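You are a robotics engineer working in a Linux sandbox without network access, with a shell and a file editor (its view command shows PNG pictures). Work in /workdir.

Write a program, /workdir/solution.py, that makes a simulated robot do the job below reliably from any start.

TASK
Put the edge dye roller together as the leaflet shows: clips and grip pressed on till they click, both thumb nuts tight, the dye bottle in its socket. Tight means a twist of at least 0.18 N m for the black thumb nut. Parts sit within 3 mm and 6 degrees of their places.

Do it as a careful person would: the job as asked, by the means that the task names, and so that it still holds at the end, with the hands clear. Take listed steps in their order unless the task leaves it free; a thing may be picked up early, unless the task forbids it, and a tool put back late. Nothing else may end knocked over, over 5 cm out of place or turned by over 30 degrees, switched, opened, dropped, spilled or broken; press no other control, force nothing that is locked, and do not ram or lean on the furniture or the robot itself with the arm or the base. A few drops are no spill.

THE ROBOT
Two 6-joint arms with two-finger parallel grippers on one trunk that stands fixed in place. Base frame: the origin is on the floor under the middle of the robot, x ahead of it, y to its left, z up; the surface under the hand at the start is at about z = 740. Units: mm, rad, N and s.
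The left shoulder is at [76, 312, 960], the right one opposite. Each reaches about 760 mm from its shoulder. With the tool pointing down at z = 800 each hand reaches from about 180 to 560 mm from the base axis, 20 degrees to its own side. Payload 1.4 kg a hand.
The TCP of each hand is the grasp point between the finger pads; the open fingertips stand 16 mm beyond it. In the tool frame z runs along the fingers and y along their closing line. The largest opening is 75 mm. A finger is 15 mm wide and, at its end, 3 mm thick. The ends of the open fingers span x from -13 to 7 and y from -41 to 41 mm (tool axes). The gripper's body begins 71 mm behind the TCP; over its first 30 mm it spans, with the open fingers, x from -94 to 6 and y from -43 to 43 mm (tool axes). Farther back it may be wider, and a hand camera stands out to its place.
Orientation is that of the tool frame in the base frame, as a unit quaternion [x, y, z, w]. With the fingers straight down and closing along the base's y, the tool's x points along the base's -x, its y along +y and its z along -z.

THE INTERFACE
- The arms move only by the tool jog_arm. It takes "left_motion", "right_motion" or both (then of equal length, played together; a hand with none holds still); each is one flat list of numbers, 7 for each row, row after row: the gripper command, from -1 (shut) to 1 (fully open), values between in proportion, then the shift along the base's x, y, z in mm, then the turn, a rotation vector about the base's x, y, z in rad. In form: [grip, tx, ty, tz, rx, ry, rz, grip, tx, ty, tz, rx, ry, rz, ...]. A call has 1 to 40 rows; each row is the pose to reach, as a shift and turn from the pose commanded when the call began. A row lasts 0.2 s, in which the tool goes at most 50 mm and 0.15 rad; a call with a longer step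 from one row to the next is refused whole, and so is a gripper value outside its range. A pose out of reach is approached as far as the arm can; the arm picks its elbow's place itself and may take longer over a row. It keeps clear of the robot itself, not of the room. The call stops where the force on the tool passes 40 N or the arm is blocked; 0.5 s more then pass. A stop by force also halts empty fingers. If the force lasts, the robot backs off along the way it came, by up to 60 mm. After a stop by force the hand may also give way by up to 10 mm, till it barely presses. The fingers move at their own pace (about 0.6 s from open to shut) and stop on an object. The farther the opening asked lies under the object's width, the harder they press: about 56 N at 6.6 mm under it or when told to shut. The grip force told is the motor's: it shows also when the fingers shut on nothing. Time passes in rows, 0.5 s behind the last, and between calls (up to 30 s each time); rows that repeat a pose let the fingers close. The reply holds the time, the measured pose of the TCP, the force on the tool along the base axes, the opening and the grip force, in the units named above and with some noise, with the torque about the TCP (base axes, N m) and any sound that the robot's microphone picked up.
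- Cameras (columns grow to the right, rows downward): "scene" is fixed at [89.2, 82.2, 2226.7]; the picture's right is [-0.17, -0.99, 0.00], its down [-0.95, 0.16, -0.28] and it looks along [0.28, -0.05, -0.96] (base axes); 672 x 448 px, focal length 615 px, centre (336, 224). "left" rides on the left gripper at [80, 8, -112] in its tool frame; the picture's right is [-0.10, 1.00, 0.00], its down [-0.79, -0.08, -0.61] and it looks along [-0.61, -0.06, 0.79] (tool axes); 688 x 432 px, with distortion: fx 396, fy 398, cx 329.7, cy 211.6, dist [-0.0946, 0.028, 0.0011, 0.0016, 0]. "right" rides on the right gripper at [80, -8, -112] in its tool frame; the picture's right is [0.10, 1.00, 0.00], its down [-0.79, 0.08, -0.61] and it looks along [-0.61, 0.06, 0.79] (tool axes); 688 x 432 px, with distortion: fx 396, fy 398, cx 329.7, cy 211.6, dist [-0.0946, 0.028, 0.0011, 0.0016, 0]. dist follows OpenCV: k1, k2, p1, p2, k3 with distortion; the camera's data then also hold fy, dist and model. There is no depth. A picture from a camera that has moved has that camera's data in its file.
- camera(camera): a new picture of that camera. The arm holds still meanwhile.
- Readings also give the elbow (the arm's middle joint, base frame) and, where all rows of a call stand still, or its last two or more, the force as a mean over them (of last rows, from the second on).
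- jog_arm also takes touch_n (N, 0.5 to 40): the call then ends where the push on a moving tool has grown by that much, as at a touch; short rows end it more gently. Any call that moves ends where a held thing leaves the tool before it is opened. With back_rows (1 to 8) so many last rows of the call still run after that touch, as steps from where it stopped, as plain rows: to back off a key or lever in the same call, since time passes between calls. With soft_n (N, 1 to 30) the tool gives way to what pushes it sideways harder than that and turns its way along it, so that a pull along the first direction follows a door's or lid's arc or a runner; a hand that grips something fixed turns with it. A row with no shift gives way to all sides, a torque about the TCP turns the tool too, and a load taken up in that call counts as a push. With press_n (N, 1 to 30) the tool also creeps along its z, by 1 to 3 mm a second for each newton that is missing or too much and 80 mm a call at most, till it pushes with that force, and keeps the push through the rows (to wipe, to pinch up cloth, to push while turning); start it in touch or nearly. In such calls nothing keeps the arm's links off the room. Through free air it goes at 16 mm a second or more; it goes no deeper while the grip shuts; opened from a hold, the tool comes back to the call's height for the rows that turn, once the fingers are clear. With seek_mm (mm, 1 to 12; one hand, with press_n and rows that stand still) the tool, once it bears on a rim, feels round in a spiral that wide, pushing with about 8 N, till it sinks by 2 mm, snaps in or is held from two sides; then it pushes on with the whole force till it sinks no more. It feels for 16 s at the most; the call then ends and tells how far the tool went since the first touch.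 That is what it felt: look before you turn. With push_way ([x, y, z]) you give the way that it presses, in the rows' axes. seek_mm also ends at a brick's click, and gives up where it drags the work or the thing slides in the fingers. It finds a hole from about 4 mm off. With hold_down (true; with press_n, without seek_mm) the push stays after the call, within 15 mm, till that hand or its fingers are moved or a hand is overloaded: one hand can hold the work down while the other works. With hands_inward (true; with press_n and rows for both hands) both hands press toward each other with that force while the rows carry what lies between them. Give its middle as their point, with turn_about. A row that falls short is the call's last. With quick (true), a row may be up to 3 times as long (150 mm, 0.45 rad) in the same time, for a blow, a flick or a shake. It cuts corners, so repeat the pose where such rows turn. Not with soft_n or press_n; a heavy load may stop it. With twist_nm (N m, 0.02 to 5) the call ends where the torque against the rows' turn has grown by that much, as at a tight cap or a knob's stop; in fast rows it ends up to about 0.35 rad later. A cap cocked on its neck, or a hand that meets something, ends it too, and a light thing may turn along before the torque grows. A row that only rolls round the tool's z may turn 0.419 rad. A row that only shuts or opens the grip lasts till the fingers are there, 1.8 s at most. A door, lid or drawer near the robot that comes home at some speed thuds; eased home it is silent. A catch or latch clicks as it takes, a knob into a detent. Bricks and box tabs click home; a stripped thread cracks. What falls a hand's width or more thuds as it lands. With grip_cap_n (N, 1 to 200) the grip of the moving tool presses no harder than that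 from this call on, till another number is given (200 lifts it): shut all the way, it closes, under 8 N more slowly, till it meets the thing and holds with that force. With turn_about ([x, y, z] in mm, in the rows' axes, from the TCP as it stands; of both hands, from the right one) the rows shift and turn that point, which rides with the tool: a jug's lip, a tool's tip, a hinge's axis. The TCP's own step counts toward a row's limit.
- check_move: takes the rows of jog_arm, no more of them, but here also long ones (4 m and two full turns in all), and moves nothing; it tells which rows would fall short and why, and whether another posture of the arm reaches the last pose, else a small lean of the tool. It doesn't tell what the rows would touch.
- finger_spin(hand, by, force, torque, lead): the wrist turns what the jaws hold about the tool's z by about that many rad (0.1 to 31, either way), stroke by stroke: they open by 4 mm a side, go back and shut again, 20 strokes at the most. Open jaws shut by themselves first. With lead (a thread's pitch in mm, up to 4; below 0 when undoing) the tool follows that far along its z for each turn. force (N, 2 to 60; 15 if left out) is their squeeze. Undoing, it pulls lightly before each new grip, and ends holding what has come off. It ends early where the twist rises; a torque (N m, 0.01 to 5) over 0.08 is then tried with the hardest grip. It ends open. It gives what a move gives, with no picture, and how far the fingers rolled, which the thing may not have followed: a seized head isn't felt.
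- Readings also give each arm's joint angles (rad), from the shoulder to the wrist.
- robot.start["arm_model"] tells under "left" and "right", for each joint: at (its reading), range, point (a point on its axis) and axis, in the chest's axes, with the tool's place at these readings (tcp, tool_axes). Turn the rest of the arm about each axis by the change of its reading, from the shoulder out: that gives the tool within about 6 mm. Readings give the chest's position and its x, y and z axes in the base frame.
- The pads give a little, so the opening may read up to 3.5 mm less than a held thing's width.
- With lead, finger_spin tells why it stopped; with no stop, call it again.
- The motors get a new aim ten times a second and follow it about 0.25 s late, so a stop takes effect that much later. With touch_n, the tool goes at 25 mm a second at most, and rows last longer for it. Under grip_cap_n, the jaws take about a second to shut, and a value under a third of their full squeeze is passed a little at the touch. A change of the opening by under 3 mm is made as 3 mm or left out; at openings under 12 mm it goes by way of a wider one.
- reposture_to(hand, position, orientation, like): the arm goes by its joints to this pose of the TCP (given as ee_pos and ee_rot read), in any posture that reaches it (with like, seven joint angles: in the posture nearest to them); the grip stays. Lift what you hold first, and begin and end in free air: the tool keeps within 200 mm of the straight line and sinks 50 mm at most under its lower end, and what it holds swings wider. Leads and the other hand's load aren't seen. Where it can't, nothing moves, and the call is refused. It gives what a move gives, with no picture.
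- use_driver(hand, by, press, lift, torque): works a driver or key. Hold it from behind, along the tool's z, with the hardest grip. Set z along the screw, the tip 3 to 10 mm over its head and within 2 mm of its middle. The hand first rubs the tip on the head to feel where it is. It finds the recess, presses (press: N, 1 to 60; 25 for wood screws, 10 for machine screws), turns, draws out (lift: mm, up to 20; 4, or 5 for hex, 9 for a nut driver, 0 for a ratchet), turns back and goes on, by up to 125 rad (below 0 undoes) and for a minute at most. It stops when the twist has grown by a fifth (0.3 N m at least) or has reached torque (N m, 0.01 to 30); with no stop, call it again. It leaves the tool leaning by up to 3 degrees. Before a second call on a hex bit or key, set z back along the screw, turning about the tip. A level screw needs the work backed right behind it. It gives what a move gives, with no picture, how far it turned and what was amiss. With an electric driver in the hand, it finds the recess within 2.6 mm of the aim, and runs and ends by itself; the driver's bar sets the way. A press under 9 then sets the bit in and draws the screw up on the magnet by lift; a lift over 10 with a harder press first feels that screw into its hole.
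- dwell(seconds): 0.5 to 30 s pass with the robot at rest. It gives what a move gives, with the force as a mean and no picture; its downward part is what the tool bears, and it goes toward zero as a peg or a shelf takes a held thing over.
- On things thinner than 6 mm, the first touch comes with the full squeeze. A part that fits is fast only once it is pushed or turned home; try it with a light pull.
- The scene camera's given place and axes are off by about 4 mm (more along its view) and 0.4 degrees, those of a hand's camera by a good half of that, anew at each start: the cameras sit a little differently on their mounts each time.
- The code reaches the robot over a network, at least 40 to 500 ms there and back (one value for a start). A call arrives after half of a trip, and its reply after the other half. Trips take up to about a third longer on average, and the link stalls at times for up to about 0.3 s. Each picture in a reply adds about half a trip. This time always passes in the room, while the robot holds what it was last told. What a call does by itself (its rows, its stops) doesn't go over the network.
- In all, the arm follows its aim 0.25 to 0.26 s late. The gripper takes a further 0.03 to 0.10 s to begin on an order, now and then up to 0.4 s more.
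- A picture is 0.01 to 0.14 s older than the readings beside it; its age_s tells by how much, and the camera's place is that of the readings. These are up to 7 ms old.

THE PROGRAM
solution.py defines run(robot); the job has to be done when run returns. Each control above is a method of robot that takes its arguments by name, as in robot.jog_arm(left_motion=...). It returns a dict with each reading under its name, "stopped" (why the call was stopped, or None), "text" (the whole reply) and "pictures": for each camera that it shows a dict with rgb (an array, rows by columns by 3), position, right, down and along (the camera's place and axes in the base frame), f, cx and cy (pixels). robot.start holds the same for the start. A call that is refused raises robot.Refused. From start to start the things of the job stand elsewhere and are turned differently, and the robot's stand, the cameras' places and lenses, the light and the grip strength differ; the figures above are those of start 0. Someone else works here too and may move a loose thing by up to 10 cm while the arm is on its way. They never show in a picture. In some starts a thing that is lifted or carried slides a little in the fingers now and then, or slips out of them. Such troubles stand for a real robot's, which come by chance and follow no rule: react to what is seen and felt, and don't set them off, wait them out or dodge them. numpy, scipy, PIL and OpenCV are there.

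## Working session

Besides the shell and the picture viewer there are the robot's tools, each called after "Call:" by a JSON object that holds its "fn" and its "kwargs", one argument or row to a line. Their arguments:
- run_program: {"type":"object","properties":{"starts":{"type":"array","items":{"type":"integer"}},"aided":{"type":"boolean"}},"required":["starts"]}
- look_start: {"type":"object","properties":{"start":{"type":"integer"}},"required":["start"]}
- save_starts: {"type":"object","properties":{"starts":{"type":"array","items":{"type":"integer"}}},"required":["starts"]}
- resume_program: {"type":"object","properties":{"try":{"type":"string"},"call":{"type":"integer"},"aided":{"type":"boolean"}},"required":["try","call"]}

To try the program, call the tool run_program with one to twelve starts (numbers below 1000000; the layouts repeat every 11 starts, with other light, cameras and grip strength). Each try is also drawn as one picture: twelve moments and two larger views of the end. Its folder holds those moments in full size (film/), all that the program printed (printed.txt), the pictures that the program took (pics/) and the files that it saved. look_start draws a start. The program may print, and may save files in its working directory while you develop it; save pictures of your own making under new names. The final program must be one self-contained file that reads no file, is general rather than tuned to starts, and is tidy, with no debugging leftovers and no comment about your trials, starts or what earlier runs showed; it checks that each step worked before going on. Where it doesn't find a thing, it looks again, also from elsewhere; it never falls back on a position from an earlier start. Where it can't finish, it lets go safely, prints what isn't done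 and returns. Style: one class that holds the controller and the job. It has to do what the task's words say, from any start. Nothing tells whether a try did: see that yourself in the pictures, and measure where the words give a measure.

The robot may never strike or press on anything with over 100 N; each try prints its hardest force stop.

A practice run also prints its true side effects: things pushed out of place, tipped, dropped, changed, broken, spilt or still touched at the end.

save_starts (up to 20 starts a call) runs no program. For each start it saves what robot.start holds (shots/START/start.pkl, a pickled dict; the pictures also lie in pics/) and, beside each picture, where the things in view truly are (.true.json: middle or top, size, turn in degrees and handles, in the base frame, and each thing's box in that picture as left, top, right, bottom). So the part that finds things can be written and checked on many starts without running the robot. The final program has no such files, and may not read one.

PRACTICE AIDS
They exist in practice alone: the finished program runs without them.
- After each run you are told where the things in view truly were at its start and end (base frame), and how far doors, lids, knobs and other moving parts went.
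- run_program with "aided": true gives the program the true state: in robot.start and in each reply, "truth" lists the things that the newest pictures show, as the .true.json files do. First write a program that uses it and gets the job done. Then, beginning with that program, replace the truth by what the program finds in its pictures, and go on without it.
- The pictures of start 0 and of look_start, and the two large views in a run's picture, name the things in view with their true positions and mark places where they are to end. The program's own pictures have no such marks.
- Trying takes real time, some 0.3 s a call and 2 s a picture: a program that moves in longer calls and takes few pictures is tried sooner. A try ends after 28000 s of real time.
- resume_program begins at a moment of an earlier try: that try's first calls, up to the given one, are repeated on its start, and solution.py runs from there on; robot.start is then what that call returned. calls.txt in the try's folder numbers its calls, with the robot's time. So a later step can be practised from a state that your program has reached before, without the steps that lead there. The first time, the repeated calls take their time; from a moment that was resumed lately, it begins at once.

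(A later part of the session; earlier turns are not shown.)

```bash
cd /workdir; cat src/b_parts.py; cat tmp/t55.py; grep -n "" runs/022*162*/printed.txt 2>/dev/null | head -30; ls runs | tail -15
```

```text
# ---------------------------------------------------------------- the kit
# Each part is described as it sits in the finished roller, in the base's axes.

TABLE = 740.0
ORIGIN = np.zeros(3)
SIDES = (-1, 1)
LEVEL = np.eye(3)


def pinch(point, axis, width, face, cost=0.0):
    """Two opposite faces for the pads: where to aim, the closing line, and the faces' extent (low, high)."""
    return Record(point=np.array(point, float), axis=axis, width=width, face=np.array(face, float), cost=cost)


def kind(name, parts, seats=(), pinches=(), rests=(LEVEL,), falls=(), stands=(), fold=1, axis=Z, weight=0.0, way=-Z,
         entry=0.0, stop=0.0, drop=0.0, slack=(1.2, 1.2), play=(0.7, 0.7, 0.3, 0.4, 0.4, 0.6), press=(), host=None):
    """A sort of thing.

    rests: ways it may lie or be set down; falls: ways it comes to lie only by a fall; stands: only by a hand;
    fold: the order of its symmetry about axis.
    It goes in along way. It meets a rim at entry before its seat, unless it is within slack (along x, and across), and
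    slides in till stop before it, the last drop of that by itself. play: how loosely it sits, in mm and degrees;
    press: the forces to try till it snaps; host: the sort that takes it."""
    form = shape(*parts)
    return Record(name=name, form=form, laden=form, middle=form.middle, radius=form.radius, weight=weight,
                  seats=[frame(p) for p in seats], pinches=pinches, rests=rests, falls=falls, stands=stands, axis=axis,
                  round=fold > 2, spins=np.array([frame(R=turn(axis, 360 * k / fold)) for k in range(fold)]),
                  way=way, entry=entry, stop=stop, drop=drop, slack=np.array(slack), press=press, host=host,
                  play=np.diag(np.r_[play[:3], rad(play[3:])] ** 2), riders=(), grasps=None)


def base_solids():
    solids = [box((-79.6, 79.6), (-99.8, 99.8), (0, 11.3), 'green', 4),
              rod((30.2, 78.2, 0), Z, (11.3, 27.6), 20.4, 'green'),
              rod((30.2, 78.2, 0), Z, (11.3, 27.6), 16.5, 'green', hole=True)]
    for s in SIDES:
        y, wall = 36.5 * s, (11.3, 25.3)
        solids += [box((62.7 * s, 77.7 * s), (-13.6, 39.7), (11.3, 67.4), 'green'),
                   rod((70 * s, 28, 0), Z, (67.4, 87.1), 2.6, 'steel', 2),
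                   box((49.2 * s, 52.9 * s), (-19.7, 19.7), (11.3, 16.8), 'green'),
                   box((-12, 12), (99.8 * s, 122.2 * s), (0, 2.9), 'steel')]
        for t in SIDES:
            solids += [box((-49.7, 49.7), (y + 5.5 * t, y + 9.4 * t), wall, 'green'),
                       box((45.7 * t, 49.7 * t), (y - 5.5, y + 5.5), wall, 'green')]
    return solids


BASE = kind('base', base_solids())
PARTS_BOARD = kind('parts board', [
    box((-85, 85), (-145, 145), (0, 8.3), 'wood', 5),
    *[box((-65, 5), (y + 5.5 * s, y + 11.3 * s), (8.3, 20), 'wood', 5) for y in (25, -35) for s in SIDES],
    *[box((60 + 3 * s, 60 + 9 * s), (y - 4, y + 4), (8.3, 19), 'wood', 5) for y in (15, -45) for s in SIDES],
    *[box((x, x + 10), (-120, -100), (8.3, 17), 'wood', 5) for x in (-70, -50, 0, 20)]])
ROLLER_REST = kind('roller rest', [
    box((-90, 90), (-150, 150), (0, 8.3), 'wood', 5),
    *[box((40.4 * s, 50 * s), (-145, -20.4), (8.3, 20.2), 'wood', 5) for s in SIDES],
    *[box((-50 + 5 * s, -50 + 18 * s), (y - 4, y + 4), (8.3, 44), 'wood', 5) for y in (55, 135) for s in SIDES],
    *[box((40 + 13 * s, 40 + 17 * s), (117, 146), (8.3, 14), 'wood', 5) for s in SIDES]])
TROUGH = kind('trough', [
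    rounded_rim(47.8, 25.8, 27.6, 4.3, 'cream'), box((-46, 46), (-24, 24), (0, 2), 'cream', edges=False),
    *[box((-44, 44), (24 * s, 25.8 * s), (0, 27.6), 'cream', edges=False) for s in SIDES],
    *[box((46 * s, 47.8 * s), (-22, 22), (0, 27.6), 'cream', edges=False) for s in SIDES]],
    seats=[(0, 0, 12)], fold=2, weight=0.4, entry=14, slack=(1.3, 1.3), play=(0.8, 0.8, 0.3, 0.4, 0.4, 0.9),
    pinches=[pinch((0, 0, 23), Y, 52, ((-48, 0, 0), (48, 0, 28))),
             *[pinch((47 * s, 0, 21), X, 2, ((47 * s, -24, 2), (47 * s, 24, 28)), 3) for s in SIDES],
             pinch((0, 25, 21), Y, 2, ((-46, 25, 2), (46, 25, 28)), 3)])
CHEEK = kind('cheek', [
    box(xs, (-5, 5), (0, top), 'steel', 2) for xs, top in
    (((-45, -12.9), 46), ((-12.9, -3.3), 32), ((-3.3, 22.7), 46), ((22.7, 29), 30), ((29, 45), 46))],
    seats=[(0, -36.5, 12), (0, 36.5, 12)], weight=1.1, entry=14, slack=(0.9, 0.8), play=(0.5, 0.4, 0.3, 2, 0.4, 0.4),
    rests=(LEVEL, turn(X, 90), turn(X, -90)), stands=(turn(Y, 90), turn(Y, -90)),
    falls=tuple(turn(X, tilt * s) for tilt in (30, 60, 120) for s in SIDES),
    pinches=[pinch((4, 0, 39), Y, 10, ((-3, 0, 0), (22, 0, 46))),
             *[pinch((9, 3 * s, 23), Z, 46, ((-3, -5, 23), (22, 5, 23)), 1) for s in SIDES]])
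ROLLER = kind('roller', [
    rod(ORIGIN, Y, (-9.8, 9.8), 27.9, 'brass'), rod(ORIGIN, Y, (-63.4, 46.2), 4, 'steel', 2),
    *[rod((0, 28 * s, 0), Y, (-2.3, 2.3), 6.4, 'steel', 2) for s in SIDES]],
    seats=[(-8, 0, 48)], fold=24, axis=Y, weight=4.0, entry=16.5, slack=(1.0, 1.3), play=(0.7, 1.2, 0.3, 0.4, 0.4, 0.7),
    host=CHEEK, falls=(turn(X, 24), turn(X, -33)), pinches=[pinch((0, 0, 16), Y, 20, ((-14, 0, 5), (14, 0, 26)))])
WIPER = kind('wiper', [box((-2.3, 2.3), (-45.8, 45.8), (0.5, 15.2), 'black', 2),
                       box((-1.4, 1.4), (-13.7, 13.7), (15.2, 23.7), 'black', 2)],
             seats=[(25.9, 0, 42)], fold=2, weight=0.1, entry=16, slack=(0.8, 9), play=(0.6, 1.8, 0.3, 0.4, 2, 0.6),
             host=CHEEK,
             pinches=[pinch((0, 0, 19), X, 5, ((0, -13, 0), (0, 13, 24))),
                      pinch((0, 0, 20), Y, 27, ((-2.5, 0, 15), (2.5, 0, 24)), 0.5)])
CLIP = kind('clip', [box((-13.8, 13.8), (-6.8, 6.8), (6, 14), 'red', 1.5),
                     box((-3.7, 3.7), (-3.9, 3.9), (0, 6), 'red', 1.5)],
            seats=[(-8, -36.5, 53), (-8, 36.5, 53)], fold=2, weight=0.05, entry=5, stop=1.2, slack=(1.1, 9),
            play=(0.8, 1.5, 0.6, 2, 1, 2), press=(22, 26, 30, 34), host=CHEEK,
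            rests=(LEVEL, turn(X, 180), turn(X, 90)), falls=(turn(Y, 90), turn(Y, 28)),
            pinches=[*[pinch((x, 0, 10 + x / 5), Y, 14, ((-14, 0, 6), (14, 0, 14)), x / 8) for x in (0, 7)],
                     *[pinch((0, 0, z), X, 28, ((0, -7, 6), (0, 7, 14)), cost) for z, cost in ((10, 0.3), (7, 0.9))]])
GRIP = kind('grip', [rod(ORIGIN, Y, (-9.6, 9.6), 15.7, 'black', 2),
                     rod(ORIGIN, Y, (-4, 9.6), 4.2, 'black', 1.5, hole=True)],
            seats=[(-8, -60, 48)], fold=24, axis=Y, weight=0.2, way=Y, entry=14, play=(1, 2.5, 0.6, 0.8, 0.4, 0.8),
            press=(16, 20, 24, 28), host=ROLLER,
            rests=(LEVEL, turn(X, 90), turn(X, -90)),
            pinches=[pinch(ORIGIN, X, 32, ((0, -10, -2), (0, 10, 2)))])
PLATE = kind('plate', [
    *[box(xs, ys, (0, 4.8), 'steel') for xs, ys in (((-80, 80), (-29, -23.6)), ((-80, 80), (1.5, 29)),
                                                    ((-80, -31.4), (-23.6, 1.5)), ((15, 80), (-23.6, 1.5)))],
    *[rod((70 * s, 17, 0), Z, (0, 4.8), 3.8, 'steel', 1.5, hole=True) for s in SIDES]],
    seats=[(0, 11, 68.2)], weight=3.0, entry=19, drop=4,
    pinches=[pinch((x, 0, z), Y, 58, ((-80, 0, 0), (80, 0, 5)), cost)
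             for x, z, cost in ((0, 1, 0), (12, 1, 0), (6, 2.5, 3), (6, 4, 4), (6, 5.5, 5))])
FENCE = kind('fence', [
    box((-80, 80), (-13.5, 13.5), (0, 3.8), 'blue'), box((-35.6, 35.6), (-13.5, -8.6), (3.8, 20), 'blue'),
    *[rod((70 * s, 1.5, 0), Z, (0, 3.8), 3.8, 'blue', 1.5, hole=True) for s in SIDES]],
    seats=[(0, 26.5, 73)], weight=0.4, entry=14.5, pinches=[pinch((0, -11, 13), Y, 5, ((-35, -11, 4), (35, -11, 20)))])
NUT = kind('nut', [rod(ORIGIN, Z, (12.6, 24.6), 13.7, 'black', 2), rod(ORIGIN, Z, (0, 12.6), 9.15, 'steel', 2),
                   rod(ORIGIN, Z, (0, 24.6), 3.1, 'black', 1.5, hole=True)],
           seats=[(-70, 28, 77.5), (70, 28, 77.5)], fold=24, weight=0.3, entry=10, stop=6, slack=(1.4, 1.4),
           play=(0.4, 0.4, 2.5, 1, 1, 1),
           rests=(LEVEL, turn(X, 180), turn(X, 90)), falls=(turn(X, 70),),
           pinches=[pinch((0, 0, 19), Y, 27, ((-3, 0, 12.6), (3, 0, 25))),
                    pinch((0, 0, 6), Y, 18, ((-2, 0, 0), (2, 0, 12.6)), 1)])
BOTTLE = kind('bottle', [
    rod(ORIGIN, Z, span, radius, tone) for span, radius, tone in
    (((0, 19.8), 16, 'brown'), ((19.8, 54.5), 16, 'white'), ((54.5, 59), 16, 'brown'), ((59, 69.2), (16, 8.8), 'brown'),
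     ((69.2, 80.6), 8.8, 'white'), ((80.6, 97), (4.1, 1.8), 'white'))],
    seats=[(30.2, 78.2, 12)], fold=24, weight=0.6, entry=15.6, slack=(0.9, 0.9), play=(0.4, 0.4, 0.3, 0.8, 0.8, 1),
    rests=(LEVEL, turn(X, 90)),
    pinches=[pinch((0, 0, z), Y, 32, ((-2, 0, 2), (2, 0, 59))) for z in (50, 36)])

STEPS = (TROUGH, CHEEK, ROLLER, WIPER, CLIP, GRIP, PLATE, FENCE, NUT, BOTTLE)
FIXTURES = (BASE, PARTS_BOARD, ROLLER_REST)
LOOSE = (BOTTLE, TROUGH, NUT, CLIP)


def stow(board, *riders):
    """Tells which parts lie ready on a board, and where."""
    forms = [(board.form, ORIGIN)] + [(sort.form, np.array(place, float)) for sort, place in riders]
    board.riders = riders
    board.laden = Record(solids=[set_off(solid, place) for form, place in forms for solid in form.solids],
                         rows=np.concatenate([form.rows + np.outer((1, 0, 0, 0), place) for form, place in forms]),
                         tones=np.concatenate([form.tones for form, _ in forms]),
                         middle=board.middle, radius=board.radius)


stow(PARTS_BOARD, (CHEEK, (-30, 25, 9)), (CHEEK, (-30, -35, 9)), (WIPER, (60, -15, 9)))
stow(ROLLER_REST, (ROLLER, (-50, 95, 41)), (GRIP, (40, 131, 25)), (PLATE, (0, -51, 21)), (FENCE, (0, -125, 21)))


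def lowest(form, pose):
    return carry(pose, form.corners)[:, 2].min()


def resting(sort, R, place):
    """The pose of a part turned by R, with its middle over place and its lowest point at place's height."""
    pose = frame(place - R @ sort.middle, R)
    return shifted(pose, Z * (place[2] - lowest(sort.form, pose)))


def nearest_spin(sort, pose, other):
    """Of the poses that look the same as this one, the one that is turned most like the other."""
    same = pose @ sort.spins
    return same[np.argmax((same[:, :3, :3] * other[:3, :3]).sum(axis=(1, 2)))]


def misplacement(sort, pose, due):
    """The twist from where a part should be to where it is, leaving out turns that don't show."""
    if sort.round:
        pose = frame(pose[:3, 3], swing(due[:3, :3] @ sort.axis, pose[:3, :3] @ sort.axis) @ due[:3, :3])
    return gap(nearest_spin(sort, pose, due), due)


def stances(sort, step, fallen=True):
    """The distinct orientations in which a part can lie on a level surface, step degrees apart."""
    if not sort.seats:
        return [turn(Z, yaw) for yaw in np.arange(-48, 49, step)]
    found = []
    for R in sort.rests + (sort.falls if fallen else sort.stands):
        period = 360 / len(sort.spins) if abs((R @ sort.axis)[2]) > 0.99 else 360
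        found += [turn(Z, yaw) @ R for yaw in np.arange(0, period - 1e-6, step)]
    return found
import sys,glob,cv2,numpy as np
run=sys.argv[1]; lo,hi=map(float,sys.argv[2:4]); d=f'/workdir/runs/{run}'
calls=[l.split() for l in open(d+'/calls.txt') if 'camera' in l]
fs=[x for x in sorted(glob.glob(d+'/pics/*.png')) if '/000_' not in x]
ims=[]
for c,f in zip(calls,fs):
    if lo<=float(c[1])<=hi:
        im=cv2.imread(f); im=im[40:300,200:500] if len(sys.argv)<5 else cv2.resize(im,(344,216),interpolation=cv2.INTER_AREA)
        im=im.copy(); cv2.putText(im,f'{c[0]} {float(c[1]):.0f}s {f[-9:-4]}',(3,14),0,.5,(255,0,255),1); ims.append(im)
print(len(ims)); ims=ims[:42]; n=7 if len(sys.argv)<5 else 6
while len(ims)%n: ims.append(ims[0]*0)
cv2.imwrite('/workdir/tmp/a.png',np.vstack([np.hstack(ims[i:i+n]) for i in range(0,len(ims),n)]))
1:While trying to move the nut out of the way: the nut is not where it was.
2:While trying to fit the nut: the nut has slipped out.
022_start157
022_start158
022_start159
022_start160
022_start161
022_start162
022_start163
022_start164
022_start165
022_start166
sim1
sim2
sim3
sim6
sim8
```

```bash
cd /workdir; ls runs/022_start162; wc -l runs/022_start162/calls.txt; grep -n -i "stop\|force" runs/022_start162/calls.txt | head -20; head -5 runs/022_start162/calls.txt | cut -c1-200
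```

```text
calls.txt
film
film.png
pics
printed.txt
solution.py
692 runs/022_start162/calls.txt
1 3.2 s jog_arm
2 6.2 s jog_arm
3 6.3 s camera
4 12.3 s jog_arm
5 12.4 s camera
```

View /workdir/runs/022_start162/film.png

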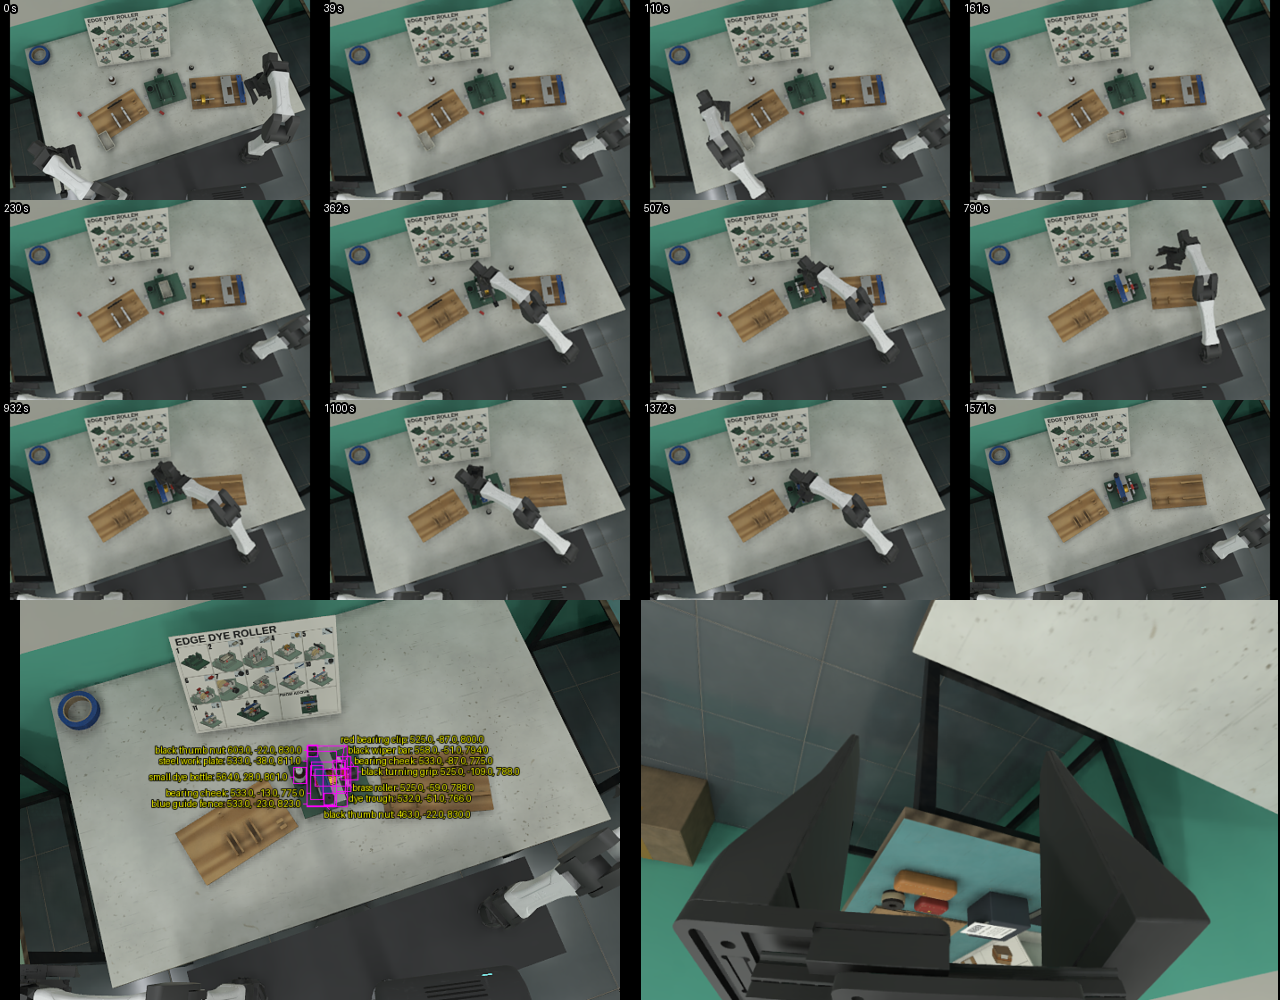

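```bash
cd /workdir; python3 tmp/t55.py 022_start162 20 200 full; tail -2 runs/022_start162/calls.txt
```

```text
29
691 1564.8 s camera
692 1570.6 s jog_arm
```

```bash
cd /workdir; python3 tmp/t55.py 022_start162 560 800 full
```

```text
35
```

View /workdir/tmp/a.png

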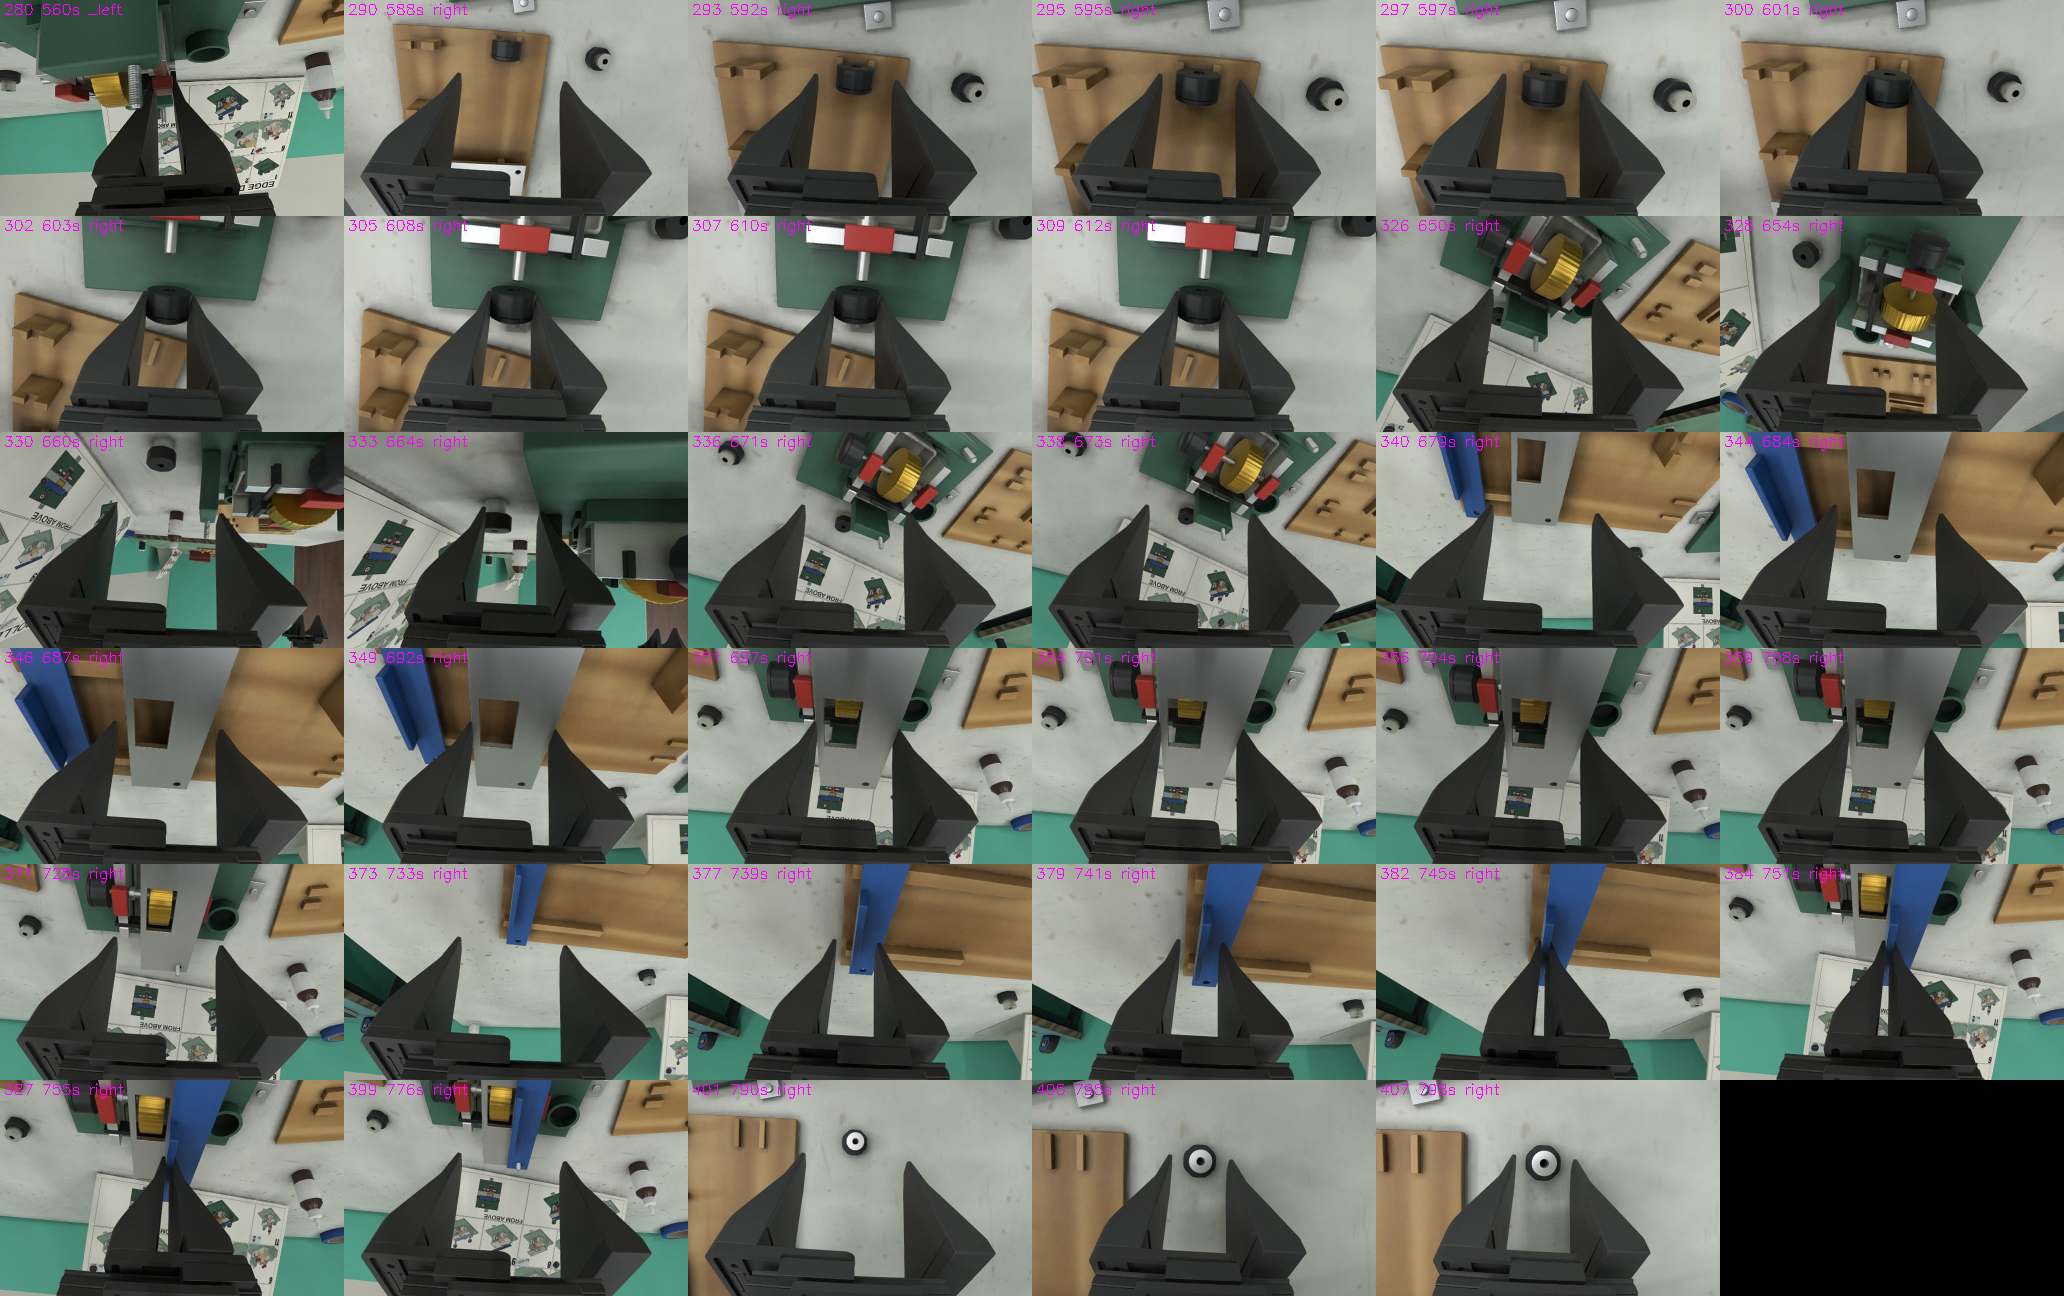

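```bash
cd /workdir; python3 tmp/t55.py 022_start162 1040 1330 full
```

```text
25
```

View /workdir/tmp/a.png

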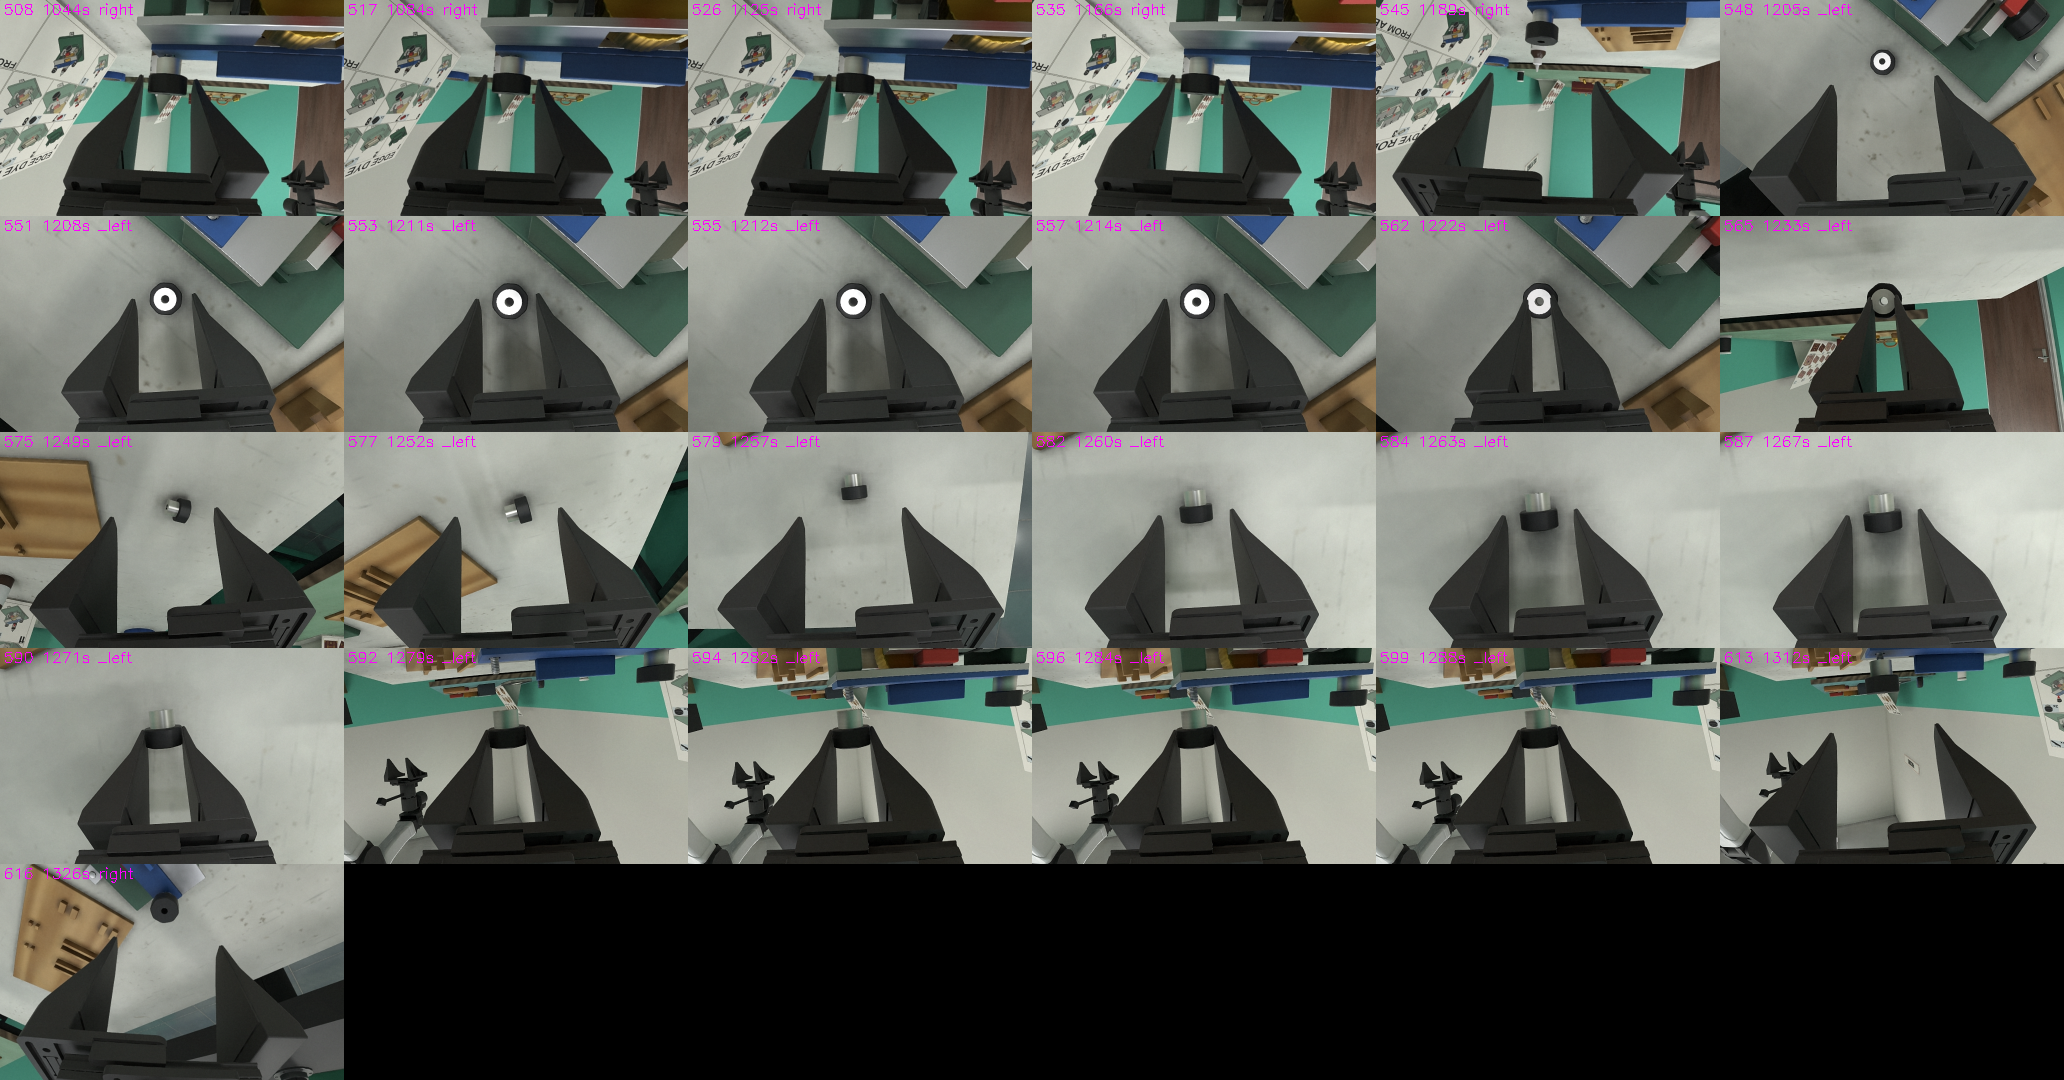

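```bash
cd /workdir; python3 tmp/t55.py 022_start162 795 1040 full
```

```text
26
```

View /workdir/tmp/a.png

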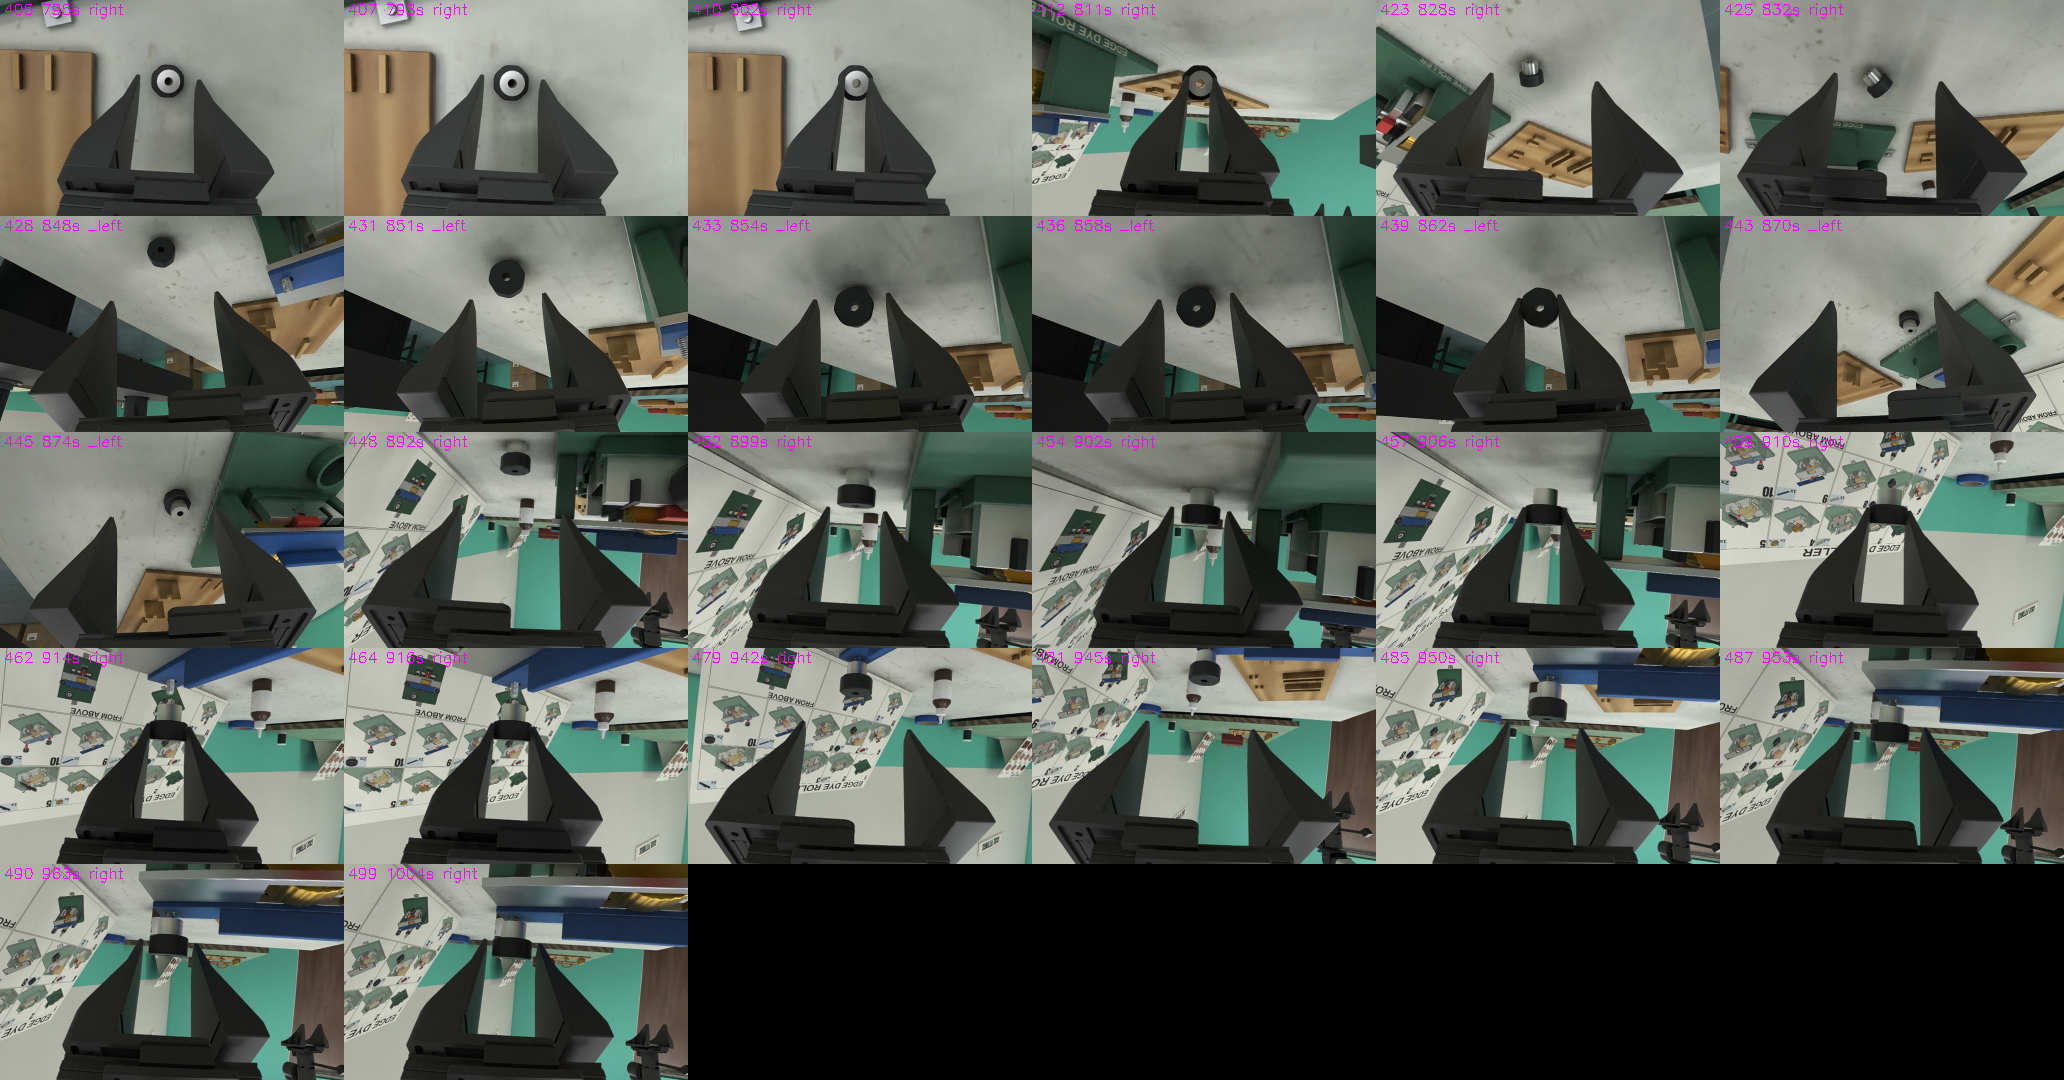

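```bash
cd /workdir; cat src/c_arm.py | sed -n 1,236p | grep -n -A42 "FINGER_SKIN =" | head -110; sed -n 326,340p runs/022_start162/calls.txt; ls runs/022_start162/pics | sed -n '200,330p' | tr '\n' ' ' | cut -c1-600; ls shots | tr '\n' ' '
```

```text
148:FINGER_SKIN = np.concatenate([
149-    along_line([(7, 0, -20), (7, 0, 16), (-5.4, 0, 16), (-30, 0, -10)], 3.5),
150-    along_line([(7, 7.5, -11), (7, 2.9, 16), (-5.4, 2.9, 16), (-30, 5, -10)], 3.5),
151-    along_line([(7, 7.5, -11), (8, 24, -52), (9, 24, -70)], 6), along_line([(7, 0, -20), (9, 0, -60)], 8),
152-    along_line([(-30, 2, -10), (-48, 3, -23), (-68, 4, -33), (-102, 5, -41), (-102, 24, -56), (8, 24, -52)], 7),
153-    along_line([(-30, 7, -11), (-50, 20, -42)], 7), along_line([(-12, 6, -4), (-20, 21, -45)], 7)])
154-HAND_SKIN = np.concatenate([
155-    lattice((-100, -48, -62), (12, 48, -62), 20), lattice((12, -48, -95), (12, 48, -75), 20),
156-    lattice((-100, -48, -95), (-100, 48, -95), 20), along_line([(-10, 0, -114), (70, 0, -114)], 9),
157-    lattice((66, -24, -138), (106, 24, -100), 14), lattice((-90, -45, -215), (0, 45, -125), 45)])
158-
159-
160-def skin(opening):
161-    """Points on the hand's outside, in the tool frame."""
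162-    return np.concatenate([(FINGER_SKIN + Y * opening / 2) * (1, side, 1) for side in SIDES] + [HAND_SKIN])
163-
164-
165-def on_pad(points):
166-    """Whether points, given in the tool frame, lie within a pad's outline."""
167-    x, z = points[..., 0], points[..., 2]
168-    return (x < 6.5) & (z < 15.5) & (z > -14) & (x > z - 20.5)
169-
170-
171-def grasp(sort, p, pose):
172-    """A tool pose in a part's frame, with the middle of the pads' hold and a cost for how weak that is."""
173-    face = lattice(*p.face, 1.5)
174-    held = face[on_pad(carry(inv(pose), face))]
175-    extent = np.sqrt(held.var(axis=0).sum()) if len(held) > 3 else 0.0
176-    points = carry(pose, np.r_[skin(p.width + 3), skin(p.width + 10)])
177-    points = points[norm(points - sort.middle, axis=1) < sort.radius + 2]
178-    free = extent > 1.7 and not any((depth_in(solid, points) > -1.2).any() for solid in sort.form.solids)
179-    return Record(pose=pose, pinch=p, spot=held.mean(axis=0) if len(held) else p.point,
180-                  cost=p.cost + (3.5 / extent) ** 2 if free else np.inf)
181-
182-
183-def grasps_of(sort):
184-    """All grasps of a part; those that follow each other differ by one step of lean about the closing line."""
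185-    if sort.grasps is None:
186-        sort.grasps = []
187-        for p, depth, flip, lean in product(sort.pinches, (1, 3, 5.5, 8.5, 12.5), SIDES, np.arange(0, 360, LEAN_STEP)):
188-            z = turn(p.axis, lean) @ (X if p.axis[2] else -Z)
189-            R = np.array([np.cross(p.axis * flip, z), p.axis * flip, z]).T
190-            sort.grasps.append(grasp(sort, p, frame(p.point - R @ (0.5, 0, FINGERTIP - depth), R)))
326 649.7 s camera
327 653.6 s jog_arm
328 653.7 s camera
329 659.8 s jog_arm
330 659.9 s camera
331 662.7 s jog_arm
332 664.1 s jog_arm
333 664.2 s camera
334 667.2 s jog_arm
335 670.8 s jog_arm
336 670.9 s camera
337 673.3 s jog_arm
338 673.4 s camera
339 678.8 s jog_arm
340 678.9 s camera
390_right.png 393_right.json 393_right.png 395_right.json 395_right.png 398_right.json 398_right.png 401_right.json 401_right.png 404_right.json 404_right.png 416_right.json 416_right.png 418_right.json 418_right.png 422_right.json 422_right.png 425_right.json 425_right.png 428_right.json 428_right.png 430_right.json 430_right.png 433_right.json 433_right.png 445_right.json 445_right.png 448_right.json 448_right.png 452_right.json 452_right.png 454_right.json 454_right.png 457_right.json 457_right.png 459_right.json 459_right.png 470_right.json 470_right.png 473_right.json 473_right.png 476_le
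0 1 10 11 12 13 14 15 16 17 18 19 2 3 4 5 6 7 8 9 
```

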